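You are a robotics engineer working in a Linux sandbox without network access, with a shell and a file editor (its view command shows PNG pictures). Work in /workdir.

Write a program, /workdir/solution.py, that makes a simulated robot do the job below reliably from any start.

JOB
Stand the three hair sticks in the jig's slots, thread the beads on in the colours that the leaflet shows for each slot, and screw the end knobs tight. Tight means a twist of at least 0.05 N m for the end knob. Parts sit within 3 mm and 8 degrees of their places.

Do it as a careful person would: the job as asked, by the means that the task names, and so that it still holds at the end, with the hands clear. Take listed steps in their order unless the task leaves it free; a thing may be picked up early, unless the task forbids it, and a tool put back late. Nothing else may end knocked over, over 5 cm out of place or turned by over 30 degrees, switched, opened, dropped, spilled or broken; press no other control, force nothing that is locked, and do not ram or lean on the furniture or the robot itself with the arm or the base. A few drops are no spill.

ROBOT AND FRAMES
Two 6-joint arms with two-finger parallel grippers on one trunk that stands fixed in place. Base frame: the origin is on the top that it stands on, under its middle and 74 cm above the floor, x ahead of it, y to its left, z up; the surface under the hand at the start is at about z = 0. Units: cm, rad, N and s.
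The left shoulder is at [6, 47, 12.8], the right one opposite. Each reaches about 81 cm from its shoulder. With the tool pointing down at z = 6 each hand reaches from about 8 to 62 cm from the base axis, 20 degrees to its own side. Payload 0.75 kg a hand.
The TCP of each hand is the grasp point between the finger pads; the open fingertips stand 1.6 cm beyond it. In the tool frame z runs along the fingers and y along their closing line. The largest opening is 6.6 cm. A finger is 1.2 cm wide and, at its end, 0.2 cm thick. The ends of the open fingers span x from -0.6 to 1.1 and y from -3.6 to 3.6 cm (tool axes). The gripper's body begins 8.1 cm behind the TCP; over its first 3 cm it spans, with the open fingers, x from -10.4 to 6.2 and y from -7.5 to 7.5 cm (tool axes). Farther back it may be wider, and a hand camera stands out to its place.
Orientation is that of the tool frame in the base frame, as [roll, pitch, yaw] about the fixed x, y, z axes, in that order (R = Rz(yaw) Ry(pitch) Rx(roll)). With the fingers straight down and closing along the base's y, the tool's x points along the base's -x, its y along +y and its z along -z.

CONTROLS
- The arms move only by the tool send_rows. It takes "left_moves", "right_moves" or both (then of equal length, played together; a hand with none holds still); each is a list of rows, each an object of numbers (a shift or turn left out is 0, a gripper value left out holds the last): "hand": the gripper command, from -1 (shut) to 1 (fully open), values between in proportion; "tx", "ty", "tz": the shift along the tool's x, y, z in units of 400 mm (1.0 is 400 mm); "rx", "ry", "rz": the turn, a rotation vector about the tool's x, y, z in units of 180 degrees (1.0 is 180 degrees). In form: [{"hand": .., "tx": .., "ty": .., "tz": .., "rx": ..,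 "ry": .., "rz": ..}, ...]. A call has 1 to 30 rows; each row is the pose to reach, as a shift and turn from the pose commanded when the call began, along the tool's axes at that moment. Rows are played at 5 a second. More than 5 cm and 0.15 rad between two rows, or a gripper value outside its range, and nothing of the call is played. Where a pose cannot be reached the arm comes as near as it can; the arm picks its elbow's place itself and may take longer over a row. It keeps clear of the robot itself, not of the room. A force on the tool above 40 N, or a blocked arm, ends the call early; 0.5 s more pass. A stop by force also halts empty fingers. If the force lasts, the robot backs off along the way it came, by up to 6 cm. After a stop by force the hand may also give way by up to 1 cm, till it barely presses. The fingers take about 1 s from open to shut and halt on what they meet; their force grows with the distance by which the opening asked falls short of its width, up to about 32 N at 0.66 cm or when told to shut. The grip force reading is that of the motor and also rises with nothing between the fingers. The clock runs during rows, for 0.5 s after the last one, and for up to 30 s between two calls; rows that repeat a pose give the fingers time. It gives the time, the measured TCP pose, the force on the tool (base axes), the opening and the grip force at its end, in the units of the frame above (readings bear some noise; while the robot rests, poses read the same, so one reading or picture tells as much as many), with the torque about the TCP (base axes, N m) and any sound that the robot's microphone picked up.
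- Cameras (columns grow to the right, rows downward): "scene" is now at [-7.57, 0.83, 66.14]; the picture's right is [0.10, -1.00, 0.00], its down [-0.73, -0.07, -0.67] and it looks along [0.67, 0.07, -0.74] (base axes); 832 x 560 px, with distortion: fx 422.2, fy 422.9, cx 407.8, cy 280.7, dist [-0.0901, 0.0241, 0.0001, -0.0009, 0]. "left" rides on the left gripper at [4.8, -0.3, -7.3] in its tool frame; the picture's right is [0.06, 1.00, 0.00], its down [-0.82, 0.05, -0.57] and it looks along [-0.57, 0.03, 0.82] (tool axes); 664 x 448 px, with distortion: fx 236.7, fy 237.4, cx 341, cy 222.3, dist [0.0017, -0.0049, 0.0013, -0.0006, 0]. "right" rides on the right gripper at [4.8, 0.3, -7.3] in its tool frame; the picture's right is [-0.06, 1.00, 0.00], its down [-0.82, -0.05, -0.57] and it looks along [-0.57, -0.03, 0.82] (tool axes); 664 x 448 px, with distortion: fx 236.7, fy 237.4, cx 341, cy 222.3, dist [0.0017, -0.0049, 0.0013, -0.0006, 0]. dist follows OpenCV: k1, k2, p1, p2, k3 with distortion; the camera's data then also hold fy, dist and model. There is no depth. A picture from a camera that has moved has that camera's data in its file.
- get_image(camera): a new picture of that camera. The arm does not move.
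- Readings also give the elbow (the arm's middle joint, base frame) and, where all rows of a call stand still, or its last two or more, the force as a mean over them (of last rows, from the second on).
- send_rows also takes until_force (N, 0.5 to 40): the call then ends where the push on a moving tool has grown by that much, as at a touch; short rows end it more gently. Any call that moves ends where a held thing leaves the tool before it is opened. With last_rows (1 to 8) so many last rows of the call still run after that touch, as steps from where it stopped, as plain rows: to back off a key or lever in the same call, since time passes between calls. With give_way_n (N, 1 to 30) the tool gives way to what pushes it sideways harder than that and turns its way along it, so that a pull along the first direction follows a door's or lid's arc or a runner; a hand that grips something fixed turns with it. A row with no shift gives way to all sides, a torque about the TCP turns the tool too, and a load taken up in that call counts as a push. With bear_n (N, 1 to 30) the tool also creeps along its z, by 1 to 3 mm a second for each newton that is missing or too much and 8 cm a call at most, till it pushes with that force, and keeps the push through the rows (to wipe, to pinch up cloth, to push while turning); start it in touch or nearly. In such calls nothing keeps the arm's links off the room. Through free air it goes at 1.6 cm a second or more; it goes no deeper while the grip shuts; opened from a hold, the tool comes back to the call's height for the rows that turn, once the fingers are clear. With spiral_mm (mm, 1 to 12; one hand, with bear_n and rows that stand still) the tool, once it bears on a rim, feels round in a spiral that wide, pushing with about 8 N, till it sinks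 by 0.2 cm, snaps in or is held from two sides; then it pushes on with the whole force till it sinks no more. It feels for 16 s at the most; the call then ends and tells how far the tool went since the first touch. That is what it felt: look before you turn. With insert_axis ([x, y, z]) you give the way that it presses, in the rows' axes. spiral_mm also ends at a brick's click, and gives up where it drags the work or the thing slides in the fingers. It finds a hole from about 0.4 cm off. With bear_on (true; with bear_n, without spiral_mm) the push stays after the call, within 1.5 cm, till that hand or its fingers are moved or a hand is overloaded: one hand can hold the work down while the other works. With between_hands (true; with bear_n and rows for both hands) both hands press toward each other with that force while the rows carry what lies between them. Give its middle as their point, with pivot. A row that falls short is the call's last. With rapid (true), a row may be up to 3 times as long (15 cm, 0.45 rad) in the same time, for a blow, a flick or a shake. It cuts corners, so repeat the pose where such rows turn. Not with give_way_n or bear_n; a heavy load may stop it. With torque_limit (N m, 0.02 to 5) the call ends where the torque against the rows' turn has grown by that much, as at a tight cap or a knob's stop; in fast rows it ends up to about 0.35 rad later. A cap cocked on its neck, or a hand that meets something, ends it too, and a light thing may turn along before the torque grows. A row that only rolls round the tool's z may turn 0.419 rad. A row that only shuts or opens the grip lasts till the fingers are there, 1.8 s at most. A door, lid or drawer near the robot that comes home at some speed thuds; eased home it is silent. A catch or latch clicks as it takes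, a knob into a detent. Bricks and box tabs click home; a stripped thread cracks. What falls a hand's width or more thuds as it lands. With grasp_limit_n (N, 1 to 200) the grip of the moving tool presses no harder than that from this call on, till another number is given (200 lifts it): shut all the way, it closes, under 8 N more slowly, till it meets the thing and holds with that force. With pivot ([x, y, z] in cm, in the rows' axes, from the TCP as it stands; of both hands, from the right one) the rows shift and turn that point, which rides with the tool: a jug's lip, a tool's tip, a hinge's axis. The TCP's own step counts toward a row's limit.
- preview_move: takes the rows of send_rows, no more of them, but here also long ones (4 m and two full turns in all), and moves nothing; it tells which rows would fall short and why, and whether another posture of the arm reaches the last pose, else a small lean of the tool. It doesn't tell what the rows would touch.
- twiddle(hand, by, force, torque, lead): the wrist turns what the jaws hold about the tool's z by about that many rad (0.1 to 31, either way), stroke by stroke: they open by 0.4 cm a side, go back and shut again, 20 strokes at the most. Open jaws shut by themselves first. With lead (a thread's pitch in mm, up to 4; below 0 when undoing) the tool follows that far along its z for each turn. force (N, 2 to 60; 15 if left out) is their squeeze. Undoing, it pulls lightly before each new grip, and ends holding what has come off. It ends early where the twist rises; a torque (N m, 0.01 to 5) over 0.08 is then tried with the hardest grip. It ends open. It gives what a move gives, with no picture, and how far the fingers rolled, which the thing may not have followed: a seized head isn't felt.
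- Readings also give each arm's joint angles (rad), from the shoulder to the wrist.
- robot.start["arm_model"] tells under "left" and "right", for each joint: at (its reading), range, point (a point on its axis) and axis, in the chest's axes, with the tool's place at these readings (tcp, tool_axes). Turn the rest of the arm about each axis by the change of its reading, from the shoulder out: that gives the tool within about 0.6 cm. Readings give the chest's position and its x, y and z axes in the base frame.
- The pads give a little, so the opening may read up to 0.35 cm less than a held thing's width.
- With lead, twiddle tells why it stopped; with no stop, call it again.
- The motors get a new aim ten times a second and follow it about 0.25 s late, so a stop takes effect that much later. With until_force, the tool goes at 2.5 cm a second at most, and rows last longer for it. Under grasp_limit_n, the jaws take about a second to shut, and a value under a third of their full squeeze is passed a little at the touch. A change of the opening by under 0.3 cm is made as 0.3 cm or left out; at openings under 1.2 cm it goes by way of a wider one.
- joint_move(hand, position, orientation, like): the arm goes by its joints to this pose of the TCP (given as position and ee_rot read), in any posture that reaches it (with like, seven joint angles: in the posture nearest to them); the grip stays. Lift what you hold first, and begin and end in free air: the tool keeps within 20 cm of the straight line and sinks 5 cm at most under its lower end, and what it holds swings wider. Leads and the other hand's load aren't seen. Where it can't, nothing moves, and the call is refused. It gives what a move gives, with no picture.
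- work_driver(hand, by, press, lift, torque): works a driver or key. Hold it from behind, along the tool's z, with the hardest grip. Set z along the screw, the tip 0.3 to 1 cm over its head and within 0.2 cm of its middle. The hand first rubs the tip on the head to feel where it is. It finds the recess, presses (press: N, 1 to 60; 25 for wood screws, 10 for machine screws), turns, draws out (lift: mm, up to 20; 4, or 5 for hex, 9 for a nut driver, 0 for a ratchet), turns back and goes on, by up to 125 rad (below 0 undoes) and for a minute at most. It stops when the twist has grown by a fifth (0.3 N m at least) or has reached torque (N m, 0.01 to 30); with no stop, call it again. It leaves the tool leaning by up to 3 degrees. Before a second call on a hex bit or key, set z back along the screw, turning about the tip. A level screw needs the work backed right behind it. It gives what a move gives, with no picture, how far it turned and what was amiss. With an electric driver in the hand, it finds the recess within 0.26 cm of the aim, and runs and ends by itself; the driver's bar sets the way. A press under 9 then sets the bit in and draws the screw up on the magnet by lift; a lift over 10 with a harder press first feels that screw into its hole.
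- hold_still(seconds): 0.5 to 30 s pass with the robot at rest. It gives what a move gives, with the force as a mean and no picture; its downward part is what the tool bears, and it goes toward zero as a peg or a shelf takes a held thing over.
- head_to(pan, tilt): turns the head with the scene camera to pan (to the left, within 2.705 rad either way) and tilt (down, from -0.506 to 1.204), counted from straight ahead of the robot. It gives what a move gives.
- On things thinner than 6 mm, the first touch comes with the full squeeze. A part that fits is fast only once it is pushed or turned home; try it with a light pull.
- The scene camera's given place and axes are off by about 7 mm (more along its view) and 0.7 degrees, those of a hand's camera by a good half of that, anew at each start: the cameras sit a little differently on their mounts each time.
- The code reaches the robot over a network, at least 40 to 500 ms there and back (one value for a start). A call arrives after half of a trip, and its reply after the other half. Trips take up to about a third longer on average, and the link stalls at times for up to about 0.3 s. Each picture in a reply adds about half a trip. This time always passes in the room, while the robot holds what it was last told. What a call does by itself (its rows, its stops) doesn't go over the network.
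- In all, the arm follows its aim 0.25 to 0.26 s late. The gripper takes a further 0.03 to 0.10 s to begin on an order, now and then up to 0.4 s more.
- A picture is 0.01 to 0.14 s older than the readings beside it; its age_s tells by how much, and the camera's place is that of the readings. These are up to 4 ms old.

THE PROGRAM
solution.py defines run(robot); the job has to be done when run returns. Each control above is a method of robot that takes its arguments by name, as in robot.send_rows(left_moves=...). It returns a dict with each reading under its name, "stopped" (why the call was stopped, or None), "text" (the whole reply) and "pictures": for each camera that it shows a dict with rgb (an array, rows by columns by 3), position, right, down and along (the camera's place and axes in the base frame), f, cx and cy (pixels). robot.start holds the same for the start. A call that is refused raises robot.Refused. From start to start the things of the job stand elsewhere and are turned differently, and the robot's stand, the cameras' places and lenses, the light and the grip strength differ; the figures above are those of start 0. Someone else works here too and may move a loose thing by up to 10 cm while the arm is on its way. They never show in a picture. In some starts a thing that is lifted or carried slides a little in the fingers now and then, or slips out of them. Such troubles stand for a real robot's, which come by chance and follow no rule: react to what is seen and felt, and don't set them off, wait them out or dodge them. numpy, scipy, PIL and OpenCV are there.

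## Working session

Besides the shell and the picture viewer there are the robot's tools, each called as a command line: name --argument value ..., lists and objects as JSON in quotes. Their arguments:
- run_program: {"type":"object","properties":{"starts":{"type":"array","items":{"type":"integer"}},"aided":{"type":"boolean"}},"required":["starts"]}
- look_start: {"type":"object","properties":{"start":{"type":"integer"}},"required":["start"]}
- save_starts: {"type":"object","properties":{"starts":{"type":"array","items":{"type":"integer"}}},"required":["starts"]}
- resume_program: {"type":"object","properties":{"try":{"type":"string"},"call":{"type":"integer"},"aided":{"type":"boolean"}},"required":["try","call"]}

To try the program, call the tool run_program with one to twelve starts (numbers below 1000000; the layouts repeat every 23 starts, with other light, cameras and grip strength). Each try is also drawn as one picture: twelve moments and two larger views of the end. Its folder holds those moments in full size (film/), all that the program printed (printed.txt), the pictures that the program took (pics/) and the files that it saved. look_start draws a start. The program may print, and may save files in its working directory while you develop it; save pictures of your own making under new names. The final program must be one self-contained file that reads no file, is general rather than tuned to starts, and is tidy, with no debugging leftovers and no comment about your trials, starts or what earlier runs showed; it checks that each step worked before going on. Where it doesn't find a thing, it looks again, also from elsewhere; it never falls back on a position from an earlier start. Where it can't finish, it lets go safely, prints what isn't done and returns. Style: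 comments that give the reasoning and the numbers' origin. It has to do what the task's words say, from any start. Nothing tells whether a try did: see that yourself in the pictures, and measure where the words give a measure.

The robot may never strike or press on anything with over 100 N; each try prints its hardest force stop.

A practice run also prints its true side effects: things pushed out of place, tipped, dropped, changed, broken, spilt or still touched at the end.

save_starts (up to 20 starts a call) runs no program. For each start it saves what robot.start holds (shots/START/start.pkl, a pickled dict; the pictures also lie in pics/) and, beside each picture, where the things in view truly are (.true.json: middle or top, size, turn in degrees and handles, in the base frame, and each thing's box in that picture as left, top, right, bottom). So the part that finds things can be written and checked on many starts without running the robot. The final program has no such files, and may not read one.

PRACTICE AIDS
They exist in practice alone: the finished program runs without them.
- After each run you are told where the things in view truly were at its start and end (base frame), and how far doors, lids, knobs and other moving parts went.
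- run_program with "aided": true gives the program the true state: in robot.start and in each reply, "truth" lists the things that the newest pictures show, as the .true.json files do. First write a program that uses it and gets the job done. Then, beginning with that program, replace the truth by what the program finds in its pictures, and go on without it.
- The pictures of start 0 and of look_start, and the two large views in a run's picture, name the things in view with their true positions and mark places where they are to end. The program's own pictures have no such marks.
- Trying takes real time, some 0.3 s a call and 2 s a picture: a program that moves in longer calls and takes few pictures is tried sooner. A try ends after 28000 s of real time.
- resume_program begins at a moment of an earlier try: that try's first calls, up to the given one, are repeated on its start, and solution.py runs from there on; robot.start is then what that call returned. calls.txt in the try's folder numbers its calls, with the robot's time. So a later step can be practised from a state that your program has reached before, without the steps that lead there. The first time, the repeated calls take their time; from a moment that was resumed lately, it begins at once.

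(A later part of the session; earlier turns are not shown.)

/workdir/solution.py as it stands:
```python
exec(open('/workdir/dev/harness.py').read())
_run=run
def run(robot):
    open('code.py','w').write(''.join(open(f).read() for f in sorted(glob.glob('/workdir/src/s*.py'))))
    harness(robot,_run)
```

run_program --starts '[161,162,163,164,165,166,167,168,169,170,171,172]'

```text
start 161: the program ran to its end; ended at 1866 s after 1057 calls; force stops 0; side effects: none; picture: runs/065_start161/film.png
truly, at the start (base frame, cm): hair stick middle [29.3, 40.2, 8.6], turned -66.0 degrees; green bead middle [36.2, 2.2, 0.6], turned 155.0 degrees; white bead middle [45.8, 31.3, 0.6], turned -161.0 degrees; pink bead middle [44.6, -0.5, 0.6], turned -46.0 degrees; white bead middle [45.9, 35.8, 0.6], turned 124.0 degrees; hair stick middle [33.8, 40.5, 8.6], turned -131.0 degrees; blue bead middle [25.3, 8.1, 0.6], turned -64.0 degrees; yellow bead middle [39.9, -8.3, 0.6], turned -71.0 degrees; blue bead middle [32.2, 32.1, 0.6], turned 19.0 degrees; white bead middle [48.4, -10.3, 0.6], turned -110.0 degrees; hair stick middle [38.8, 40.6, 8.6], turned -21.0 degrees; pink bead middle [44.8, 40.0, 0.6], turned 142.0 degrees; green bead middle [40.5, 14.0, 0.6], turned -53.0 degrees; yellow bead middle [41.8, 9.2, 0.6], turned 57.0 degrees; pink bead middle [28.4, -2.7, 0.6], turned -164.0 degrees; end knob middle [31.8, -1.7, 0.7], turned -160.0 degrees
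truly, at the end (base frame, cm): hair stick middle [33.1, 11.2, 9.0], turned -91.0 degrees; green bead middle [33.0, 22.7, 12.0], turned -156.0 degrees; white bead middle [33.0, 22.7, 15.6], turned -35.0 degrees; pink bead middle [33.1, 11.1, 12.0], turned 87.0 degrees; white bead middle [33.0, 22.7, 13.2], turned -95.0 degrees; hair stick middle [33.1, 17.0, 9.0], turned -89.0 degrees; blue bead middle [33.1, 17.0, 14.4], turned 120.0 degrees; yellow bead middle [33.1, 11.2, 14.4], turned 29.0 degrees; blue bead middle [33.2, 17.0, 12.0], turned 59.0 degrees; white bead middle [33.1, 17.0, 15.6], turned 56.0 degrees; hair stick middle [33.0, 22.7, 9.0], turned -90.0 degrees; pink bead middle [33.0, 22.7, 14.4], turned 154.0 degrees; green bead middle [33.1, 11.2, 13.2], turned -4.0 degrees; yellow bead middle [33.1, 17.0, 13.2], turned 103.0 degrees; pink bead middle [33.1, 11.2, 15.6], turned -169.0 degrees; end knob middle [32.9, 22.6, 16.9], turned -112.0 degrees
While trying to thread bead 2 in slot 2: the left hand cannot reach [40.4 -7.9  1.9].
The job is done.
calls 1057 cpu 44

start 162: the program ran to its end; ended at 1090 s after 704 calls; force stops 0; side effects: none; picture: runs/065_start162/film.png
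truly, at the start (base frame, cm): hair stick middle [28.7, 40.4, 8.6], turned -67.0 degrees; green bead middle [29.7, -8.6, 0.6], turned 159.0 degrees; white bead middle [34.3, 33.4, 0.6], turned 71.0 degrees; pink bead middle [26.9, -4.0, 0.6], turned 169.0 degrees; white bead middle [45.5, 40.6, 0.6], turned -120.0 degrees; hair stick middle [33.3, 40.6, 8.6], turned -132.0 degrees; blue bead middle [24.1, 16.4, 0.6], turned -117.0 degrees; yellow bead middle [38.5, -1.7, 0.6], turned 146.0 degrees; blue bead middle [24.1, 27.7, 0.6], turned 27.0 degrees; white bead middle [33.8, -7.1, 0.6], turned -178.0 degrees; hair stick middle [38.2, 40.5, 8.6], turned -22.0 degrees; pink bead middle [34.3, 47.1, 0.6], turned -3.0 degrees; green bead middle [43.4, 13.1, 0.6], turned -30.0 degrees; yellow bead middle [13.8, 35.1, 0.6], turned 158.0 degrees; pink bead middle [18.9, 29.5, 0.6], turned 41.0 degrees; end knob middle [46.6, 8.8, 0.7], turned -61.0 degrees
truly, at the end (base frame, cm): hair stick middle [33.1, 11.1, 9.0], turned -90.0 degrees; green bead middle [32.8, 22.5, 12.0], turned -178.0 degrees; white bead middle [32.8, 22.5, 13.2], turned 101.0 degrees; pink bead middle [33.0, 11.1, 12.0], turned -121.0 degrees; white bead middle [32.7, 22.5, 15.6], turned -128.0 degrees; hair stick middle [32.9, 16.9, 9.0], turned -90.0 degrees; blue bead middle [32.9, 16.8, 12.0], turned 61.0 degrees; yellow bead middle [32.8, 16.9, 13.2], turned -61.0 degrees; blue bead middle [32.8, 16.8, 14.4], turned 0.0 degrees; white bead middle [32.8, 16.8, 15.6], turned -28.0 degrees; hair stick middle [32.9, 22.7, 9.0], turned -90.0 degrees; pink bead middle [-5.0, 37.3, 0.6], turned 172.0 degrees; green bead middle [33.0, 11.1, 13.2], turned 92.0 degrees; yellow bead middle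 [33.0, 11.0, 14.4], turned -151.0 degrees; pink bead middle [32.7, 22.5, 14.4], turned 101.0 degrees; end knob middle [46.6, 8.8, 0.7], turned -61.0 degrees
While trying to thread bead 4 in slot 3: the bead is not on the stick.
Gave up: no pink part could be taken.
Not done: thread bead 4 in slot 3; screw the knob tight in slot 1; screw the knob tight in slot 2; screw the knob tight in slot 3; set the sticks upright in their slots; make sure that no bead has come off again
calls 704 cpu 63

start 163: the program ran to its end; ended at 1735 s after 1085 calls; force stops 0; side effects: none; picture: runs/065_start163/film.png
truly, at the start (base frame, cm): hair stick middle [38.3, 36.4, 8.6], turned -93.0 degrees; green bead middle [49.6, -0.8, 0.6], turned 63.0 degrees; white bead middle [24.4, 22.1, 0.6], turned -114.0 degrees; pink bead middle [42.0, -0.4, 0.6], turned 134.0 degrees; white bead middle [28.3, 18.6, 0.6], turned 84.0 degrees; hair stick middle [42.4, 34.6, 8.6], turned -158.0 degrees; blue bead middle [49.1, 3.4, 0.6], turned -91.0 degrees; yellow bead middle [28.2, -3.8, 0.6], turned -51.0 degrees; blue bead middle [30.1, 40.1, 0.6], turned -25.0 degrees; white bead middle [41.2, -7.5, 0.6], turned -85.0 degrees; hair stick middle [46.8, 32.4, 8.6], turned -48.0 degrees; pink bead middle [22.4, 13.5, 0.6], turned 87.0 degrees; green bead middle [30.6, 25.0, 0.6], turned -133.0 degrees; yellow bead middle [17.0, 20.9, 0.6], turned -35.0 degrees; pink bead middle [46.8, 14.4, 0.6], turned -41.0 degrees; end knob middle [48.0, 8.0, 0.7], turned -85.0 degrees
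truly, at the end (base frame, cm): hair stick middle [38.0, 11.2, 9.0], turned -89.0 degrees; green bead middle [38.0, 11.1, 13.2], turned -85.0 degrees; white bead middle [38.0, 22.7, 13.2], turned -57.0 degrees; pink bead middle [38.0, 22.7, 14.4], turned 180.0 degrees; white bead middle [38.0, 22.7, 15.6], turned 148.0 degrees; hair stick middle [38.0, 17.0, 9.0], turned -93.0 degrees; blue bead middle [38.1, 17.1, 14.4], turned -6.0 degrees; yellow bead middle [38.0, 17.1, 13.2], turned 6.0 degrees; blue bead middle [38.0, 17.1, 12.0], turned 0.0 degrees; white bead middle [38.0, 17.0, 15.6], turned 156.0 degrees; hair stick middle [38.0, 22.8, 9.0], turned -92.0 degrees; pink bead middle [38.0, 11.1, 15.6], turned 146.0 degrees; green bead middle [38.0, 22.7, 12.0], turned 0.0 degrees; yellow bead middle [38.0, 11.1, 14.4], turned 25.0 degrees; pink bead middle [37.9, 11.2, 12.0], turned -14.0 degrees; end knob middle [38.0, 11.2, 16.9], turned -64.0 degrees
The job is done.
calls 1085 cpu 48

start 164: the program ran to its end; ended at 1823 s after 1133 calls; force stops 0; side effects: none; picture: runs/065_start164/film.png
truly, at the start (base frame, cm): hair stick middle [33.9, 39.5, 8.6], turned -70.0 degrees; green bead middle [53.2, -7.5, 0.6], turned 172.0 degrees; white bead middle [25.3, 31.6, 0.6], turned -149.0 degrees; pink bead middle [50.4, -0.6, 0.6], turned 169.0 degrees; white bead middle [49.8, 32.5, 0.6], turned 58.0 degrees; hair stick middle [38.5, 39.5, 8.6], turned -135.0 degrees; blue bead middle [19.3, 19.2, 0.6], turned 137.0 degrees; yellow bead middle [21.0, 5.3, 0.6], turned 48.0 degrees; blue bead middle [26.8, 25.5, 0.6], turned 172.0 degrees; white bead middle [27.3, -3.2, 0.6], turned -167.0 degrees; hair stick middle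 [43.4, 39.1, 8.6], turned -25.0 degrees; pink bead middle [49.9, 19.4, 0.6], turned 44.0 degrees; green bead middle [33.6, 0.9, 0.6], turned 114.0 degrees; yellow bead middle [19.9, 36.7, 0.6], turned 167.0 degrees; pink bead middle [47.9, 23.2, 0.6], turned 58.0 degrees; end knob middle [50.2, 15.3, 0.7], turned -63.0 degrees
truly, at the end (base frame, cm): hair stick middle [37.9, 11.2, 9.0], turned -89.0 degrees; green bead middle [38.0, 22.7, 12.0], turned -179.0 degrees; white bead middle [37.9, 22.7, 15.6], turned -114.0 degrees; pink bead middle [37.9, 11.3, 15.6], turned -81.0 degrees; white bead middle [38.0, 22.7, 13.2], turned 143.0 degrees; hair stick middle [38.1, 17.0, 9.0], turned -90.0 degrees; blue bead middle [38.2, 17.0, 14.4], turned 175.0 degrees; yellow bead middle [38.1, 16.9, 13.2], turned 120.0 degrees; blue bead middle [38.1, 17.0, 12.0], turned -121.0 degrees; white bead middle [38.2, 17.0, 15.6], turned -110.0 degrees; hair stick middle [38.0, 22.8, 9.0], turned -91.0 degrees; pink bead middle [37.9, 22.7, 14.4], turned 128.0 degrees; green bead middle [37.9, 11.2, 13.2], turned -157.0 degrees; yellow bead middle [37.9, 11.3, 14.4], turned 171.0 degrees; pink bead middle [38.0, 11.2, 12.0], turned 114.0 degrees; end knob middle [38.0, 22.7, 16.9], turned 2.0 degrees
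While trying to stand a stick in slot 3: stopped in row 12 (left hand): the held thing left the tool.
While trying to stand a stick in slot 3: stopped in row 20 (left hand): the held thing left the tool.
While trying to thread bead 4 in slot 3: the bead did not slide down the pin.
The job is done.
calls 1133 cpu 52

start 165: the program ran to its end; ended at 1639 s after 1014 calls; force stops 0; side effects: none; picture: runs/065_start165/film.png
truly, at the start (base frame, cm): hair stick middle [28.9, 39.6, 8.6], turned -68.0 degrees; green bead middle [42.5, 13.0, 0.6], turned -93.0 degrees; white bead middle [24.9, 8.4, 0.6], turned -78.0 degrees; pink bead middle [28.9, -2.2, 0.6], turned 28.0 degrees; white bead middle [42.7, 18.6, 0.6], turned 171.0 degrees; hair stick middle [33.5, 39.8, 8.6], turned -133.0 degrees; blue bead middle [41.0, 9.3, 0.6], turned -76.0 degrees; yellow bead middle [24.5, -7.2, 0.6], turned 152.0 degrees; blue bead middle [25.5, 32.4, 0.6], turned -150.0 degrees; white bead middle [37.9, 1.8, 0.6], turned -89.0 degrees; hair stick middle [38.4, 39.7, 8.6], turned -23.0 degrees; pink bead middle [34.8, 29.8, 0.6], turned 17.0 degrees; green bead middle [19.0, -0.7, 0.6], turned 71.0 degrees; yellow bead middle [26.0, 47.3, 0.6], turned 129.0 degrees; pink bead middle [40.2, 25.4, 0.6], turned 153.0 degrees; end knob middle [43.5, 3.1, 0.7], turned -98.0 degrees
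truly, at the end (base frame, cm): hair stick middle [33.0, 11.2, 9.0], turned -91.0 degrees; green bead middle [33.1, 22.8, 12.0], turned -4.0 degrees; white bead middle [33.1, 22.9, 15.6], turned 30.0 degrees; pink bead middle [33.0, 11.3, 15.6], turned 78.0 degrees; white bead middle [33.1, 16.9, 15.6], turned -108.0 degrees; hair stick middle [33.0, 17.0, 9.0], turned 89.0 degrees; blue bead middle [33.1, 16.9, 14.4], turned -128.0 degrees; yellow bead middle [33.1, 16.9, 13.2], turned -35.0 degrees; blue bead middle [33.1, 16.9, 12.0], turned -122.0 degrees; white bead middle [33.1, 22.9, 13.2], turned -38.0 degrees; hair stick middle [33.0, 22.8, 9.0], turned -90.0 degrees; pink bead middle [33.1, 22.9, 14.4], turned -99.0 degrees; green bead middle [33.0, 11.3, 13.2], turned 175.0 degrees; yellow bead middle [33.0, 11.3, 14.4], turned 118.0 degrees; pink bead middle [33.0, 11.2, 12.0], turned 102.0 degrees; end knob middle [33.0, 11.2, 16.9], turned 45.0 degrees
While trying to stand a stick in slot 2: stopped in row 8 (left hand): the held thing left the tool.
The job is done.
calls 1014 cpu 42

start 166: the program ran to its end; ended at 1544 s after 925 calls; force stops 0; side effects: none; picture: runs/065_start166/film.png
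truly, at the start (base frame, cm): hair stick middle [34.8, 40.7, 8.6], turned -60.0 degrees; green bead middle [22.9, 7.9, 0.6], turned 128.0 degrees; white bead middle [22.6, 12.7, 0.6], turned -113.0 degrees; pink bead middle [36.6, -3.3, 0.6], turned 58.0 degrees; hair stick middle [39.3, 41.4, 8.6], turned -125.0 degrees; blue bead middle [43.3, 5.0, 0.6], turned -159.0 degrees; yellow bead middle [19.6, -1.4, 0.6], turned -127.0 degrees; blue bead middle [17.6, 23.4, 0.6], turned 137.0 degrees; white bead middle [28.2, 0.8, 0.6], turned -29.0 degrees; hair stick middle [44.2, 42.0, 8.6], turned -15.0 degrees; pink bead middle [43.0, 20.8, 0.6], turned -98.0 degrees; green bead middle [16.6, 9.7, 0.6], turned 22.0 degrees; yellow bead middle [24.7, 37.1, 0.6], turned -142.0 degrees; pink bead middle [22.1, 29.9, 0.6], turned 122.0 degrees; end knob middle [44.3, 10.4, 0.7], turned 139.0 degrees; end knob middle [43.9, -1.4, 0.7], turned -76.0 degrees
truly, at the end (base frame, cm): hair stick middle [33.0, 11.2, 9.0], turned -90.0 degrees; green bead middle [33.1, 22.7, 12.0], turned -175.0 degrees; white bead middle [33.1, 22.7, 13.2], turned -54.0 degrees; pink bead middle [33.1, 22.7, 14.4], turned -76.0 degrees; white bead middle [33.0, 16.9, 15.6], turned 142.0 degrees; hair stick middle [33.0, 17.0, 9.0], turned -91.0 degrees; blue bead middle [33.0, 16.9, 14.4], turned -61.0 degrees; yellow bead middle [33.0, 17.0, 13.2], turned -53.0 degrees; blue bead middle [33.0, 16.9, 12.0], turned 180.0 degrees; white bead middle [33.1, 22.7, 15.6], turned 30.0 degrees; hair stick middle [33.0, 22.7, 9.0], turned -91.0 degrees; pink bead middle [33.1, 11.2, 12.0], turned -57.0 degrees; green bead middle [33.1, 11.2, 13.2], turned 89.0 degrees; yellow bead middle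 [33.1, 11.1, 14.4], turned -113.0 degrees; pink bead middle [33.1, 11.2, 15.6], turned 179.0 degrees; end knob middle [33.0, 11.2, 16.9], turned -166.0 degrees
The job is done.
calls 925 cpu 36

start 167: the program ran to its end; ended at 1470 s after 899 calls; force stops 0; side effects: none; picture: runs/065_start167/film.png
truly, at the start (base frame, cm): hair stick middle [20.5, 38.4, 8.6], turned -50.0 degrees; green bead middle [43.8, 7.8, 0.6], turned -106.0 degrees; white bead middle [14.0, 29.3, 0.6], turned 111.0 degrees; pink bead middle [23.6, 0.2, 0.6], turned 147.0 degrees; white bead middle [36.2, 40.3, 0.6], turned -144.0 degrees; hair stick middle [24.8, 39.9, 8.6], turned -115.0 degrees; blue bead middle [44.6, 26.8, 0.6], turned -149.0 degrees; yellow bead middle [27.7, -3.6, 0.6], turned -66.0 degrees; blue bead middle [18.0, 16.6, 0.6], turned 43.0 degrees; white bead middle [34.2, 3.8, 0.6], turned 161.0 degrees; hair stick middle [29.6, 41.3, 8.6], turned -5.0 degrees; pink bead middle [24.1, 24.8, 0.6], turned 94.0 degrees; green bead middle [44.4, 19.0, 0.6], turned -133.0 degrees; yellow bead middle [25.8, 5.3, 0.6], turned -11.0 degrees; pink bead middle [20.7, 28.6, 0.6], turned 174.0 degrees; end knob middle [39.5, 2.0, 0.7], turned -74.0 degrees
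truly, at the end (base frame, cm): hair stick middle [33.0, 11.2, 9.0], turned -90.0 degrees; green bead middle [33.0, 11.2, 13.2], turned -5.0 degrees; white bead middle [32.9, 17.0, 15.6], turned 169.0 degrees; pink bead middle [33.0, 11.1, 15.6], turned -149.0 degrees; white bead middle [33.0, 22.8, 13.2], turned -127.0 degrees; hair stick middle [33.0, 17.0, 9.0], turned -90.0 degrees; blue bead middle [32.9, 17.0, 14.4], turned -59.0 degrees; yellow bead middle [32.9, 17.0, 13.2], turned 11.0 degrees; blue bead middle [32.9, 17.0, 12.0], turned 123.0 degrees; white bead middle [33.0, 22.8, 15.6], turned -69.0 degrees; hair stick middle [33.0, 22.8, 9.0], turned -91.0 degrees; pink bead middle [33.0, 11.1, 12.0], turned 60.0 degrees; green bead middle [33.0, 22.7, 12.0], turned 1.0 degrees; yellow bead middle [33.0, 11.1, 14.4], turned 88.0 degrees; pink bead middle [33.0, 22.8, 14.4], turned -146.0 degrees; end knob middle [32.9, 17.0, 16.9], turned -21.0 degrees
The job is done.
calls 899 cpu 32

start 168: the program ran to its end; ended at 1610 s after 975 calls; force stops 0; side effects: none; picture: runs/065_start168/film.png
truly, at the start (base frame, cm): hair stick middle [30.0, 47.0, 8.6], turned -73.0 degrees; green bead middle [40.9, 22.6, 0.6], turned 91.0 degrees; white bead middle [22.0, 38.8, 0.6], turned 55.0 degrees; pink bead middle [23.8, 8.6, 0.6], turned -112.0 degrees; white bead middle [22.4, 15.7, 0.6], turned -63.0 degrees; hair stick middle [34.6, 46.7, 8.6], turned -138.0 degrees; blue bead middle [21.3, 21.8, 0.6], turned 173.0 degrees; yellow bead middle [14.0, 5.8, 0.6], turned 133.0 degrees; blue bead middle [40.9, 9.9, 0.6], turned 145.0 degrees; white bead middle [43.3, 3.8, 0.6], turned -92.0 degrees; hair stick middle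 [39.4, 46.1, 8.6], turned -28.0 degrees; pink bead middle [47.4, 47.9, 0.6], turned 123.0 degrees; green bead middle [20.1, 31.7, 0.6], turned -44.0 degrees; yellow bead middle [44.7, 10.6, 0.6], turned 103.0 degrees; pink bead middle [12.4, 11.2, 0.6], turned -15.0 degrees; end knob middle [45.7, 15.0, 0.7], turned -102.0 degrees
truly, at the end (base frame, cm): hair stick middle [33.0, 16.2, 9.0], turned -92.0 degrees; green bead middle [32.9, 27.8, 12.0], turned 91.0 degrees; white bead middle [32.8, 22.0, 15.6], turned 61.0 degrees; pink bead middle [32.9, 16.2, 12.0], turned -57.0 degrees; white bead middle [32.8, 27.8, 15.6], turned 8.0 degrees; hair stick middle [32.9, 22.0, 9.0], turned -90.0 degrees; blue bead middle [32.9, 22.0, 12.0], turned -139.0 degrees; yellow bead middle [32.9, 22.0, 13.2], turned 131.0 degrees; blue bead middle [32.8, 22.0, 14.4], turned 98.0 degrees; white bead middle [32.9, 27.9, 13.2], turned -70.0 degrees; hair stick middle [32.9, 27.8, 9.0], turned -91.0 degrees; pink bead middle [32.9, 27.8, 14.4], turned 95.0 degrees; green bead middle [32.9, 16.2, 13.2], turned 1.0 degrees; yellow bead middle [32.9, 16.2, 14.4], turned 147.0 degrees; pink bead middle [32.8, 16.2, 15.6], turned 56.0 degrees; end knob middle [32.9, 27.8, 16.9], turned -52.0 degrees
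While trying to thread bead 2 in slot 3: the bead did not slide down the pin.
While trying to thread bead 3 in slot 1: the bead did not slide down the pin.
While trying to thread bead 3 in slot 1: the bead did not slide down the pin.
While trying to thread bead 4 in slot 3: the bead did not slide down the pin.
The job is done.
calls 975 cpu 36

start 169: the program ran to its end; ended at 1466 s after 944 calls; force stops 0; side effects: none; picture: runs/065_start169/film.png
truly, at the start (base frame, cm): hair stick middle [34.8, 41.4, 8.6], turned -51.0 degrees; green bead middle [15.6, 1.7, 0.6], turned 112.0 degrees; white bead middle [40.2, 23.9, 0.6], turned 164.0 degrees; pink bead middle [38.2, 0.4, 0.6], turned 99.0 degrees; white bead middle [22.1, -0.6, 0.6], turned -124.0 degrees; hair stick middle [39.1, 42.9, 8.6], turned -116.0 degrees; blue bead middle [23.5, 19.7, 0.6], turned -82.0 degrees; yellow bead middle [26.0, -0.6, 0.6], turned -98.0 degrees; blue bead middle [20.7, 23.4, 0.6], turned 122.0 degrees; white bead middle [46.3, -2.8, 0.6], turned -175.0 degrees; hair stick middle [43.9, 44.2, 8.6], turned -6.0 degrees; pink bead middle [19.7, 33.2, 0.6], turned 136.0 degrees; green bead middle [45.5, 21.4, 0.6], turned 84.0 degrees; yellow bead middle [27.9, 32.0, 0.6], turned -177.0 degrees; pink bead middle [20.9, 27.8, 0.6], turned -127.0 degrees; end knob middle [43.7, 9.1, 0.7], turned -101.0 degrees
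truly, at the end (base frame, cm): hair stick middle [32.9, 11.2, 9.0], turned -92.0 degrees; green bead middle [32.9, 11.1, 13.2], turned 177.0 degrees; white bead middle [33.2, 22.7, 13.2], turned -168.0 degrees; pink bead middle [32.9, 11.1, 12.0], turned 159.0 degrees; white bead middle [33.2, 22.7, 15.6], turned -54.0 degrees; hair stick middle [33.0, 17.0, 9.0], turned -91.0 degrees; blue bead middle [33.1, 17.0, 12.0], turned 58.0 degrees; yellow bead middle [33.1, 17.0, 13.2], turned -89.0 degrees; blue bead middle [33.1, 17.0, 14.4], turned 180.0 degrees; white bead middle [33.1, 17.1, 15.6], turned 143.0 degrees; hair stick middle [33.1, 22.8, 9.0], turned -90.0 degrees; pink bead middle [32.9, 11.2, 15.6], turned 177.0 degrees; green bead middle [33.1, 22.7, 12.0], turned -179.0 degrees; yellow bead middle [32.9, 11.1, 14.4], turned -152.0 degrees; pink bead middle [33.2, 22.7, 14.4], turned -70.0 degrees; end knob middle [33.1, 22.8, 16.9], turned -70.0 degrees
The job is done.
calls 944 cpu 34

start 170: the program ran to its end; ended at 1513 s after 981 calls; force stops 0; side effects: none; picture: runs/065_start170/film.png
truly, at the start (base frame, cm): hair stick middle [26.5, 32.0, 8.6], turned -58.0 degrees; green bead middle [45.8, 9.9, 0.6], turned 22.0 degrees; white bead middle [29.4, 41.8, 0.6], turned -162.0 degrees; pink bead middle [33.7, 2.6, 0.6], turned 165.0 degrees; white bead middle [41.0, 47.3, 0.6], turned 36.0 degrees; hair stick middle [31.0, 32.9, 8.6], turned -123.0 degrees; blue bead middle [28.0, 16.0, 0.6], turned 137.0 degrees; yellow bead middle [38.3, -4.1, 0.6], turned 142.0 degrees; blue bead middle [15.4, 11.2, 0.6], turned 150.0 degrees; white bead middle [54.4, -13.7, 0.6], turned 73.0 degrees; hair stick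 middle [35.8, 33.6, 8.6], turned -13.0 degrees; pink bead middle [19.6, 20.2, 0.6], turned -116.0 degrees; green bead middle [50.2, 27.1, 0.6], turned -59.0 degrees; yellow bead middle [23.7, 14.9, 0.6], turned -46.0 degrees; pink bead middle [45.3, 27.4, 0.6], turned -5.0 degrees; end knob middle [46.0, 21.9, 0.7], turned -23.0 degrees
truly, at the end (base frame, cm): hair stick middle [37.9, 11.2, 9.0], turned -90.0 degrees; green bead middle [37.9, 22.8, 12.0], turned 5.0 degrees; white bead middle [37.9, 22.9, 13.2], turned -142.0 degrees; pink bead middle [37.8, 22.8, 14.4], turned -117.0 degrees; white bead middle [37.8, 22.8, 15.6], turned 33.0 degrees; hair stick middle [37.9, 17.0, 9.0], turned -90.0 degrees; blue bead middle [37.9, 17.1, 12.0], turned -61.0 degrees; yellow bead middle [37.9, 11.3, 14.4], turned -53.0 degrees; blue bead middle [37.9, 17.1, 14.4], turned -122.0 degrees; white bead middle [37.9, 17.1, 15.6], turned 151.0 degrees; hair stick middle [37.9, 22.8, 9.0], turned 90.0 degrees; pink bead middle [37.9, 11.3, 15.6], turned -61.0 degrees; green bead middle [37.9, 11.3, 13.2], turned -180.0 degrees; yellow bead middle [37.9, 17.1, 13.2], turned 11.0 degrees; pink bead middle [37.9, 11.2, 12.0], turned 12.0 degrees; end knob middle [37.9, 17.1, 16.9], turned -64.0 degrees
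While trying to screw the knob tight in slot 3: the left hand cannot reach [47.7 -1.5  1.6].
While trying to screw the knob tight in slot 3: the left hand cannot reach [47.7 -1.5  1.6].
The job is done.
calls 981 cpu 42

start 171: the program ran to its end; ended at 1400 s after 925 calls; force stops 0; side effects: none; picture: runs/065_start171/film.png
truly, at the start (base frame, cm): hair stick middle [31.8, 38.9, 8.6], turned -73.0 degrees; green bead middle [19.3, 10.7, 0.6], turned -105.0 degrees; white bead middle [24.3, 32.6, 0.6], turned 6.0 degrees; pink bead middle [23.8, 10.0, 0.6], turned 124.0 degrees; white bead middle [20.8, 22.1, 0.6], turned -109.0 degrees; hair stick middle [36.4, 38.6, 8.6], turned -138.0 degrees; blue bead middle [22.2, 3.4, 0.6], turned -52.0 degrees; yellow bead middle [28.2, -3.4, 0.6], turned -15.0 degrees; blue bead middle [35.7, 30.7, 0.6], turned 50.0 degrees; white bead middle [35.2, -1.7, 0.6], turned 126.0 degrees; hair stick middle [41.2, 38.0, 8.6], turned -28.0 degrees; pink bead middle [13.4, 21.7, 0.6], turned 161.0 degrees; green bead middle [26.0, 3.9, 0.6], turned 75.0 degrees; yellow bead middle [19.5, 36.3, 0.6], turned 124.0 degrees; pink bead middle [9.5, 24.8, 0.6], turned -54.0 degrees; end knob middle [37.8, 3.8, 0.7], turned -108.0 degrees
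truly, at the end (base frame, cm): hair stick middle [33.0, 11.2, 9.0], turned -91.0 degrees; green bead middle [33.1, 22.8, 12.0], turned -10.0 degrees; white bead middle [33.1, 22.7, 13.2], turned 11.0 degrees; pink bead middle [33.0, 11.3, 12.0], turned 153.0 degrees; white bead middle [33.1, 17.0, 15.6], turned -55.0 degrees; hair stick middle [33.0, 17.0, 9.0], turned -92.0 degrees; blue bead middle [33.1, 17.0, 14.4], turned -6.0 degrees; yellow bead middle [32.9, 11.2, 14.4], turned 42.0 degrees; blue bead middle [33.0, 17.0, 12.0], turned 122.0 degrees; white bead middle [33.1, 22.8, 15.6], turned 153.0 degrees; hair stick middle [33.0, 22.8, 9.0], turned -91.0 degrees; pink bead middle [32.9, 11.2, 15.6], turned -129.0 degrees; green bead middle [32.9, 11.2, 13.2], turned -92.0 degrees; yellow bead middle [33.0, 17.1, 13.2], turned 122.0 degrees; pink bead middle [33.1, 22.7, 14.4], turned 40.0 degrees; end knob middle [33.1, 22.8, 16.9], turned -63.0 degrees
The job is done.
calls 925 cpu 32

start 172: the program ran to its end; ended at 1784 s after 978 calls; force stops 0; side effects: none; picture: runs/065_start172/film.png
truly, at the start (base frame, cm): hair stick middle [27.4, 44.1, 8.6], turned -86.0 degrees; green bead middle [41.3, 34.3, 0.6], turned -24.0 degrees; white bead middle [30.3, 25.3, 0.6], turned 138.0 degrees; pink bead middle [25.9, 1.6, 0.6], turned 107.0 degrees; white bead middle [44.4, 30.6, 0.6], turned 99.0 degrees; hair stick middle [31.7, 42.8, 8.6], turned -151.0 degrees; blue bead middle [46.0, 13.2, 0.6], turned -71.0 degrees; yellow bead middle [23.4, -9.5, 0.6], turned 81.0 degrees; blue bead middle [20.6, 12.8, 0.6], turned 174.0 degrees; white bead middle [51.9, -7.7, 0.6], turned -173.0 degrees; hair stick middle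 [36.3, 41.1, 8.6], turned -41.0 degrees; pink bead middle [24.1, 20.3, 0.6], turned -46.0 degrees; green bead middle [22.9, 24.3, 0.6], turned -123.0 degrees; yellow bead middle [43.1, 48.4, 0.6], turned 161.0 degrees; pink bead middle [49.8, 26.1, 0.6], turned 166.0 degrees; end knob middle [44.2, 3.4, 0.7], turned 111.0 degrees
truly, at the end (base frame, cm): hair stick middle [37.9, 11.2, 9.0], turned -91.0 degrees; green bead middle [38.1, 22.7, 12.0], turned -1.0 degrees; white bead middle [38.1, 22.7, 15.6], turned -74.0 degrees; pink bead middle [38.1, 22.7, 14.4], turned 165.0 degrees; white bead middle [38.1, 22.7, 13.2], turned 128.0 degrees; hair stick middle [38.0, 17.0, 9.0], turned -90.0 degrees; blue bead middle [38.1, 17.0, 12.0], turned -55.0 degrees; yellow bead middle [38.1, 17.1, 13.2], turned 105.0 degrees; blue bead middle [38.1, 17.0, 14.4], turned -127.0 degrees; white bead middle [38.1, 17.0, 15.6], turned -36.0 degrees; hair stick middle [38.0, 22.8, 9.0], turned -91.0 degrees; pink bead middle [37.8, 11.2, 15.6], turned 11.0 degrees; green bead middle [37.9, 11.2, 13.2], turned -82.0 degrees; yellow bead middle [37.9, 11.1, 14.4], turned 168.0 degrees; pink bead middle [37.9, 11.2, 12.0], turned -56.0 degrees; end knob middle [38.0, 17.0, 16.9], turned 109.0 degrees
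The job is done.
calls 978 cpu 39
```

```bash
cd /workdir; cp hist/built_e.py solution.py; grep -h strung runs/065_*/notes.txt | awk '{print $4}' | sort -n | tr '\n' ' '; echo; sed -n '/thread bead 4 in slot 3/,$p' runs/065_start162/notes.txt | cut -c1-170 | head -50; cat dev/cs.py
```

```text
0.45 0.59 0.68 0.71 0.71 0.73 0.74 0.74 0.74 0.75 0.77 0.77 0.78 0.78 0.78 0.79 0.79 0.81 0.81 0.81 0.81 0.82 0.82 0.83 0.83 0.84 0.85 0.86 0.87 0.88 0.89 0.90 0.92 
611| == thread bead 4 in slot 3 906.20 611
611| fetch pink pink 0.66 [34.4 47.   0.6] left
613|   is it [pink 1] 1.11 [pink 0] 0.61 [ 0.46 -0.18 -0.01] [-0. -0.  1.]
613| way left [0.00 0 0] True
616| close pink 1.09 [-0.03  0.03  0.05]
619| grip [ 0.03 -0.36 -0.01] 1.52 12.30
625| held 0.71 165 [0.23 0.   1.21] [-0.06  0.    0.05]
625| topmost yellow 0.60 [-0.41  0.01  0.  ]
625| pin 0.08 [-0.45 -0.02 15.49]
628|   down -0.55 [-0.08 -0.13 -0.17]
629|   down -0.90 [-0.06 -0.14 -0.21]
630|   down -1.40 [-0.09 -0.11 -0.2 ]
634| topmost pink 0.33 None
636| topmost pink 0.33 None
636| TROUBLE the bead is not on the stick 
639| topmost pink 0.33 None
641| topmost pink 0.33 None
644| search pink []
646| search pink []
648| search pink []
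650| search pink []
652| search pink []
654| search pink []
656| search pink []
658| search pink []
660| search pink []
662| search pink []
664| search pink []
667| search pink []
669| search pink []
671| search pink []
673| search pink []
675| search pink []
677| search pink []
679| search pink []
681| search pink []
683| search pink []
685| search pink []
688| search pink []
690| search pink []
692| search pink []
694| search pink []
696| search pink []
698| search pink []
700| search pink []
702| search pink []
# contact sheet: run, first picture, last picture, [cameras]
import sys,os,cv2,glob,numpy as np
run,a,b=sys.argv[1],int(sys.argv[2]),int(sys.argv[3]); cams=sys.argv[4].split(',') if len(sys.argv)>4 else ['left','right','scene']
fs=sorted((int(os.path.basename(f).split('_')[0]),f) for c in cams for f in glob.glob(f'/workdir/runs/{run}/pics/*_{c}.png'))
print([f'{n}{os.path.basename(f).split("_")[1][0]}' for n,f in fs if a<=n<=b])
ims=[]
for n,f in fs:
    if a<=n<=b:
        im=cv2.resize(cv2.imread(f),(300,202),interpolation=cv2.INTER_AREA); cv2.putText(im,os.path.basename(f)[:-4],(2,14),0,.5,(0,255,255),1); ims.append(im)
ims=ims[:25]; cols=5
while len(ims)%cols: ims.append(np.zeros_like(ims[0]))
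cv2.imwrite('/workdir/v/a.png',np.vstack([np.hstack(ims[k:k+cols]) for k in range(0,len(ims),cols)]))
```

```bash
cd /workdir; cat src/s9_parts.py
```

```text
# ---------------------------------------------------------------- beads and knobs on the table

LOOKALIKE = {"yellow": "knob", "knob": "yellow"}


def resting(kind, spot, ground, stance, yaw):
    """A part at rest. On its head, a knob has its origin 0.9 above the ground."""
    height = {1: BEAD / 2, 0: SHAPES[kind][1] / 2, -1: 0.9}[stance]
    axes = {1: np.eye(3), 0: np.roll(np.eye(3), 1, 0), -1: FINGERS_DOWN}[stance]
    return Part(kind, flat(*spot[:2], yaw, ground + height) @ pose(axes), ground=ground)


def hue_map(view, kind):
    """How much each pixel of a close view has a kind's colour. Glare may be any kind's.

    Brass and yellow have log(blue / green) under -1, wood in shadow -0.6; log(red / green) is 0.35 and 0.22."""
    tone = tones(view.image)
    hue = likeness(tone, kind)
    if kind in LOOKALIKE:
        redness = (tone[..., 0] - 0.285) * (8 if kind == "knob" else -8)
        hue = np.clip(-2 * tone[..., 1] - 1.2, 0, 1) * np.clip(0.8 + redness, 0, 1)
    return np.float32(np.maximum(hue, np.clip((view.image.mean(2) - 200) / 60, 0, 0.5)))


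def shift_part(view, hues, part, reach):
    """Shifts a part over its ground to where it has edges round it and its colour inside. Returns a score."""
    _, pixels, normals = part.edges()(view, inverse(view.camera) @ part.frame)
    if len(pixels) < 12:
        return 0.0
    shifts, middle = level_shifts(reach, 0.045), view.project(part.place)
    moves, pixels, normals = (view.project(part.place + shifts) - middle)[:, None], pixels[::2], normals[::2]
    change = norm(sample(view.image, pixels + moves + normals) - sample(view.image, pixels + moves - normals))
    colour = sample(hues, middle + 0.68 * (pixels - middle) + moves).mean(1)
    score = (change / (change + 25)).mean(1) * (0.15 + colour) * np.exp(-0.15 * norm(shifts) ** 2)
    part.frame = moved(part.frame, shifts[score.argmax()])
    return score.max()


def fit_part(view, part, slack, reaches):
    """Fits a part that rests on its ground within slack of its pose."""
    spin = 0.15 if part.sides or part.stance == 0 else 0
    return Fit(part.edges(), [(view, view.camera)], part.frame, [slack, slack, 0.09, 0, 0, spin], reaches,
               pivot=pose(position=part.place))


def merit(view, hues, part):
    """Fits a part and rates the fit: by its edges, and by its colour, which has to end at them.

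    Outlines are much the same in any stance, so marks on top count too: a dark hole where none
    should be, and the streaks that its flutes make along a lying knob."""
    fit = fit_part(view, part, 0.1, (3, 2, 1.5))
    if not fit.count:
        return 0.0
    part.frame = fit.frame
    middle, light, top = view.project(part.place), view.image.mean(2), part.place + 0.55 * UP
    outline = solid_edges([part.outline], held=True)(view, inverse(view.camera) @ part.frame)[1] - middle
    inside, outside = (sample(hues, middle + scale * outline).mean() for scale in (0.68, 1.3))
    value = fit.support + 0.25 * inside - 0.4 * outside * (part.kind != "white")        # the plate is white too
    if part.stance == 0 or (part.kind, part.stance) == ("knob", 1):
        hole, face = (np.median(sample(light, view.project(top + ring(radius, 0, 12)))) for radius in (0.1, 0.45))
        value -= 0.3 * np.clip(2 * np.log((face + 8) / (hole + 8)) - 0.5, 0, 1)
    if (part.kind, part.stance) == ("knob", 0):
        patch, axis = top + level_shifts(0.45, 0.06), part.frame[:3, 2]
        along, across = (np.std(sample(light, view.project(patch + 0.08 * way)) - sample(light, view.project(patch)))
                         for way in (axis, np.cross(UP, axis)))
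        value += 0.4 * ((across - along) / (across + along + 1) - 0.2)
    return value


def resight(view, part):
    """The merit and the pose of a part that should still be within 0.5 cm of its pose.

    Flat sides that mirror their surroundings can lead the shift astray, so the pose as it was is tried too."""
    hues, trials = hue_map(view, part.kind), part.looks()
    for trial in trials:
        shift_part(view, hues, trial, 0.5)
    return max(((merit(view, hues, trial), trial.frame) for trial in trials + part.looks()), key=lambda pair: pair[0])


def guesses(view, near):
    """What may rest within 1.4 cm of a listed part: for each kind and stance a merit and the part."""
    maps = {kind: hue_map(view, kind) for kind in SHAPES}
    firsts = [resting(kind, near.place, near.ground, 1, 0) for kind in SHAPES]
    scores, found = [shift_part(view, maps[part.kind], part, 1.4) for part in firsts], {}
    for first, score in zip(firsts, scores):
        kind, hues = first.kind, maps[first.kind]
        if score > 0.6 * max(scores) or kind == near.kind:
            turns = {1: 360 // (first.sides or 360), 0: 180} if kind != "knob" else {1: 1, 0: 360, -1: 1}
            for stance, period in turns.items():
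                yaws, rated = np.radians(range(0, period, 20)), []
                for trials in zip(*(resting(kind, first.place, near.ground, stance, yaw).looks() for yaw in yaws)):
                    likely = sorted(trials, key=lambda part: -shift_part(view, hues, part, 0.4))[:5]
                    rated += [(merit(view, hues, part), part) for part in likely]
                found[kind, stance] = max(rated, key=lambda pair: pair[0])
    return found


class Stock:
    """Keeps track of the loose parts, and looks for those that are missing."""

    def __init__(self, bench):
        self.bench, self.room, self.parts = bench, bench.room, []
        self.upset = set()                  # the kinds of which one may no longer be on its foot

    def enter(self, part):
        """A doubtful find is listed, but is no obstacle."""
        solid = part.sure or part.score > 0.4 and not part.ground
        self.room.things[part] = (post_points(*part.place[:2], 0.85, 1.5) + part.ground * UP)[:None if solid else 0]
        if part not in self.parts:
            self.parts.append(part)

    def remove(self, part):
        self.parts.remove(part)
        del self.room.things[part]

    def update(self, views, area=WORK_AREA, ground=0.0, wanted=None):
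        """Enters what the views show at one level; returns the known parts that they show.

        With the head turned, its camera may put a part 2 cm from where a hand's camera does."""
        seen = []
        for found in find_parts(views, self.room.fixtures(), area, ground, wanted):
            def distance(known):
                alike = found.kind in (known.kind, LOOKALIKE.get(known.kind)) and known not in seen and known.score
                return norm(known.place - found.place) / (2.2 if alike else 1.2)

            if self.room.ground(found.place) == ground and not self.room.on_robot(found.place):
                part = min(self.parts, key=distance, default=found)
                if distance(part) > 1:
                    part = found
                elif found.score > part.score and part not in seen:
                    part.kind, part.frame, part.ground = found.kind, found.frame, ground
                    part.score, part.sure = found.score, False
                self.enter(part)
                seen.append(part)
        return seen

    def choose(self, kind, searches):
        """The likeliest part of a kind. The longer the search, the less likely it has to be."""
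        def rank(part):
            doubt = 0.45 - 0.04 * part.score if part.kind == LOOKALIKE.get(kind) and not part.sure else 0
            return (part.score if part.kind == kind else min(doubt, 0.7 * part.score)) * 0.7 ** part.failures

        for enough in np.linspace(0.4, 0.05, 15):
            best = max(self.parts, key=rank, default=None)
            if best and rank(best) > enough:
                return best
            view = next(searches, None)
            if view:
                self.update([view], wanted=kind)
                for frame, half in self.room.ledges.values():
                    self.update([view], around(frame[:3, 3], max(half) + 2), half[2])
                note("search", kind, [(part.kind, part.score, part.place) for part in self.parts if part.kind == kind])
        return None

    def identify(self, views, part):
        """Settles what a part is and how it rests, from ever more close views till they leave no doubt.

        A merit counts by what it has over 0.5. Things that are not of the kit stay under 0.78."""
        totals, best, mean = {}, {}, 0.0
        for count, view in enumerate(views, 1):
            for (kind, stance), (value, guess) in guesses(view, part).items():
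                value -= 0.0 if stance == 1 else 0.04 if kind in self.upset else 0.2
                value -= 0.0 if kind == part.kind else 0.1 * norm(guess.place - part.place) ** 2 + 0.04
                totals[kind, stance] = totals.get((kind, stance), 0) + max(value - 0.46, 0)
                best[kind, stance] = max(best.get((kind, stance), (-9, None)), (value, guess), key=lambda pair: pair[0])
            first, second = sorted(totals, key=totals.get, reverse=True)[:2]
            mean, (top, guess) = 0.5 + totals[first] / count, best[first]
            note("  is it", first, mean, second, totals[first] - totals[second], guess.place - part.place, guess.frame[:3, 2])
            if mean < 0.6 or mean > 0.85 and totals[first] - totals[second] > 0.12:
                break
        part.score, part.sure = 0.0, False      # it stays listed, so a false find is not tried again and again
        enough = 0.72 - 0.02 * min(part.failures, 5)        # a last hope gets the benefit of the doubt
        if mean > enough and top > enough + 0.02:
            part.kind, part.frame, part.score, part.sure = guess.kind, guess.frame, 1.0, True
            for double in [other for other in self.parts if other is not part and norm(other.place - part.place) < 1.2]:
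                self.remove(double)
        self.enter(part)
        if mean:
            self.update([view], around(part.place, 7), part.ground)
        return part.sure


class Picker:
    """Picks parts off the table, and moves those that the left hand cannot take upright."""

    def __init__(self, bench, stock):
        self.bench, self.room, self.stock = bench, bench.room, stock
        self.held = None                    # the part in a hand

    @staticmethod
    def grasp(part, yaw, tilt, aside):
        tool = fingertip_grasp(part.place, part.place[2] - part.ground, yaw, tilt)
        # A knob has to sit on the wrist's axis to be turned, and high, to leave the fingers off the beads.
        return tool @ pose(position=(0.25, 0, -0.15) if part.kind == "knob" and tilt == aside == 0 else (aside, 0, 0))

    def plan(self, arm, part, square, side=0.0):
        """The yaw, tilt and sideways shift that take a part with the most room, or None.

        A square grasp meets the part's sides, as nearly along its hole as can be. Any other serves
        only for a look, or to get the part out of a corner. side turns the yaw that is liked best."""
        count = 24 if not square else (part.sides or 24) if part.stance else 2
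        first = heading(part.frame[:, 0 if part.stance else 2])
        liked = heading(part.place - arm.shoulder) + side + 0.7 * (part.failures // 2) * (-1) ** part.failures
        ways = []
        for way in itertools.product(wrap(first + np.arange(count) * 2 * np.pi / count), TILTS,
                                     (0,) if square else (0, 0.35, -0.35)):
            yaw, tilt, aside = way
            if square:
                along = -self.grasp(part, *way)[:3, 2] @ part.frame[:3, 2]
                cost = 2 * np.arccos(np.clip(along if part.kind == "knob" else abs(along), -1, 1))
                cost += 2 * (tilt != 0 and part.stance == 1) + 0.1 * abs(wrap(yaw - liked))
            else:
                cost = 2 * abs(tilt) + 3 * abs(aside) + (0.8 if side else 0.1) * abs(wrap(yaw - liked))
                cost += abs(np.sin(2 * (yaw - first))) * (part.stance == 0 and not side)
            cost += sum(0.9 for old in part.tried if abs(wrap(yaw - old[0])) < 0.7 and abs(tilt - old[1]) < 0.2)
            ways.append((cost, way))
        best = np.inf, None
        for cost, way in sorted(ways):
            path = [arm.solve(back(self.grasp(part, *way), distance)) for distance in (0, 3, 6) if cost < best[0]]
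            if path and all(q is not None for q in path):
                gap = self.room.clearance(arm, path[2 * bool(side):], part.width + 1.2, without=self.room.under(part))
                if gap > (0.25 if square else 0.1) and cost + max(1 - gap, 0) < best[0]:
                    best = cost + max(1 - gap, 0), way
        return best[1]

    def way_for(self, part, choices):
        """The arm and the way for a part, and whether that is square. The left arm is preferred."""
        bench = self.bench
        for square, arm in itertools.product(choices, bench.arms):
            way = self.plan(arm, part, square)
            if way and arm not in bench.calibrated:
                self.stock.update(bench.calibrate(arm))
                way = self.plan(arm, part, square)
            if way:
                return arm, way, square
        return None, None, False

    def close_views(self, arm, part):
        """From 6 cm off and from three sides, as the lamp's glare on a flat top shows from one side only."""
        for side in (0, 1.6, -1.6):
            way = self.plan(arm, part, False, side) or self.plan(arm, part, False, 0.1)
            if way:
                self.bench.travel(arm, back(self.grasp(part, *way), 6), part.width + 1.2)
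                yield self.bench.look(arm)

    def pick(self, arm, part, way, square):
        bench, opening, (yaw, tilt, aside) = self.bench, part.width + 1.2, way
        part.tried.append(way)
        bench.travel(arm, back(self.grasp(part, *way), 5), opening)
        arm.go(back(self.grasp(part, *way), 2.5), speed=1.2)
        value, frame = resight(bench.look(arm), part)
        note("close", part.kind, value, frame[:3, 3] - part.place)
        if value < 0.45:
            raise Trouble(f"the {part.kind} part is no longer in place")
        yaw += square * turn_vector(frame @ inverse(part.frame))[2]
        part.frame = frame
        tool = self.grasp(part, yaw, tilt, aside)
        arm.reach(back(tool, 1.1), 0.2)
        arm.reach(tool, (0.1, 0.2, 0.13), 0.4)
        held = inverse(arm.tool()) @ part.frame
        arm.grip(0, grasp_limit_n=15)
        note("grip", arm.miss(tool), arm.width, arm.squeeze)
        if not (arm.holds(part.width) if square else arm.holds() and arm.width < 2.1):
            arm.grip(opening)
            self.stock.upset.add(part.kind)
            raise Trouble(f"the fingers missed the {part.kind} part")
        if part.kind != "knob" and held[2, 2] > 0:      # a bead is the same either way up
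            held = held @ pose(turn([0, np.pi, 0]))
        self.stock.remove(part)
        self.held = Part(part.kind, pose(held[:3, :3], held[:3, 3] * [1, 0, 1]))
        bench.load = [self.held.place]
        arm.go(back(arm.tool(), 3), speed=1.5, free=False)

    def release(self, arm, opening):
        arm.grip(opening)
        self.held, self.bench.load = None, ()

    def sight_held(self, arm, views):
        """Fits the part between the fingers. If it has slid between the views, the last one counts.

        Where its outline is faint, it is enough that narrow and wide searches end at the same place."""
        part, fits = self.held, []
        for use, slack in ((views, 1), (views[-1:], 1), (views[-1:], 2.5)):
            fits.append(Fit(part.edges(True), [(view, arm.mount) for view in use], part.frame,
                            slack * np.array([0.15, 0.04, 0.1, 0.02, 0.06, 0.04]), (10 * slack, 4, 2, 1.5),
                            pivot=pose(position=part.place)))
            note("held", fits[-1].support, fits[-1].count, fits[-1].frame[:3, 3], fits[-1].frame[:3, 3] - part.place)
            agreed = len(fits) == 3 and np.ptp([fit.frame[:3, 3] for fit in fits], axis=0).max() < 0.1
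            best = max(fits, key=lambda fit: fit.support)
            if best.support > (0.42 if agreed else 0.5):
                part.frame = best.frame
                return True
        return False

    def setting_down(self, arm, spot, yaw):
        """The tool pose that sets the held part on a spot, on its foot if possible, and the part at rest there.

        Let go within 30 degrees of a stance it rocks into it; it would tip over at about 40."""
        axis = self.held.frame[:3, 2]
        tilt = np.arctan2(-axis[0], -axis[2]) if abs(axis[1]) < 0.4 else 0
        if abs(tilt) > max(TILTS) + 0.55:
            tilt -= np.copysign(np.pi / 2, tilt)
        tool = pointing_down((0, 0, 0), yaw, np.clip(tilt, min(TILTS), max(TILTS)))
        fingertips, frame = np.vstack([finger_corners(arm.width, side)[:2] for side in (-1, 1)]), tool @ self.held.frame
        lowest = min(apply(frame, self.held.outline)[:, 2].min(), apply(tool, fingertips)[:, 2].min())
        stance = int(frame[2, 2] / 0.8)
        return (moved(tool, np.r_[spot - frame[:2, 3], 0.05 - lowest]),
                resting(self.held.kind, spot, 0.0, stance, heading(frame[:, 0 if stance else 2])))

    def free_place(self, arm):
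        """A spot and a yaw for setting the part down, if possible where the left hand can take it best."""
        places = []
        for spot in itertools.islice(self.bench.free_spots(arm, 2.8), 30):
            for yaw in heading(spot - arm.shoulder[:2]) + np.array([0, 0.7, -0.7, 1.6, -1.6, 3.1]):
                tool, part = self.setting_down(arm, spot, yaw)
                path = [arm.solve(back(tool, distance)) for distance in (0, 2.5, 5)]
                if all(q is not None for q in path) and self.room.clearance(arm, path, 3.0, self.bench.load) > 0.8:
                    way = self.plan(self.bench.left, part, True)
                    if way and abs(way[1]) == (0 if part.stance == 1 else max(TILTS)):
                        return spot, yaw
                    places.append((spot, yaw))
        if not places:
            raise Trouble("there is no free spot to set the part down")
        return places[RANDOM.integers(len(places))]

    def put_down(self, arm):
        bench, held = self.bench, self.held
        for _ in range(4):
            spot, yaw = self.free_place(arm)
            bench.travel(arm, back(self.setting_down(arm, spot, yaw)[0], 5))
            view = bench.look(arm)
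            self.sight_held(arm, [view])
            outline = view.project(held.outline * 1.15, inverse(arm.mount) @ held.frame)
            cv2.fillConvexPoly(view.free, cv2.convexHull(np.int32(outline)), 0)
            self.stock.update([view], around(spot, 5))
            if self.room.floor_gap(np.r_[spot, 0]) > 2:
                break
        tool, part = self.setting_down(arm, spot, yaw)
        arm.go(back(tool, 1.2), speed=1.2)
        arm.reach(tool, (0.3, 0.3, 0.15), 0.4)
        note("put", arm.miss(tool), spot, part.stance)
        self.release(arm, arm.width + 1.3)
        part.sure = True
        self.stock.enter(part)
        self.stock.upset.add(part.kind)
        arm.go(back(tool, 5), speed=1.5)

    def fetch(self, kind):
        """Ends with a part of the kind upright in the left hand."""
        bench, stock, searches = self.bench, self.stock, self.bench.searches()
        for _ in range(40):
            part = stock.choose(kind, searches)
            if part is None:
                continue
            # How it rests is seen only from close by; till then any way to it will do for a look.
            first_arm = self.way_for(part, [False])[0] or bench.left
            note("fetch", kind, part.kind, part.score, part.place, first_arm.side)
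            found = stock.identify(self.close_views(first_arm, part), part)
            part.failures += not found or part.kind == kind
            if not found or part.kind != kind:
                continue
            arm, way, square = self.way_for(part, [True, False])
            if way and arm is not first_arm:            # each arm has its own small errors
                found = stock.identify(self.close_views(arm, part), part)
                way = found and part.kind == kind and self.plan(arm, part, square)
            note("way", arm and arm.side, way, square)
            if way:
                self.pick(arm, part, way, square)
                if arm is bench.left and square and way[1] == 0 and part.stance == 1:
                    return
                self.put_down(arm)
        raise Lost(f"no {kind} part could be taken")
```

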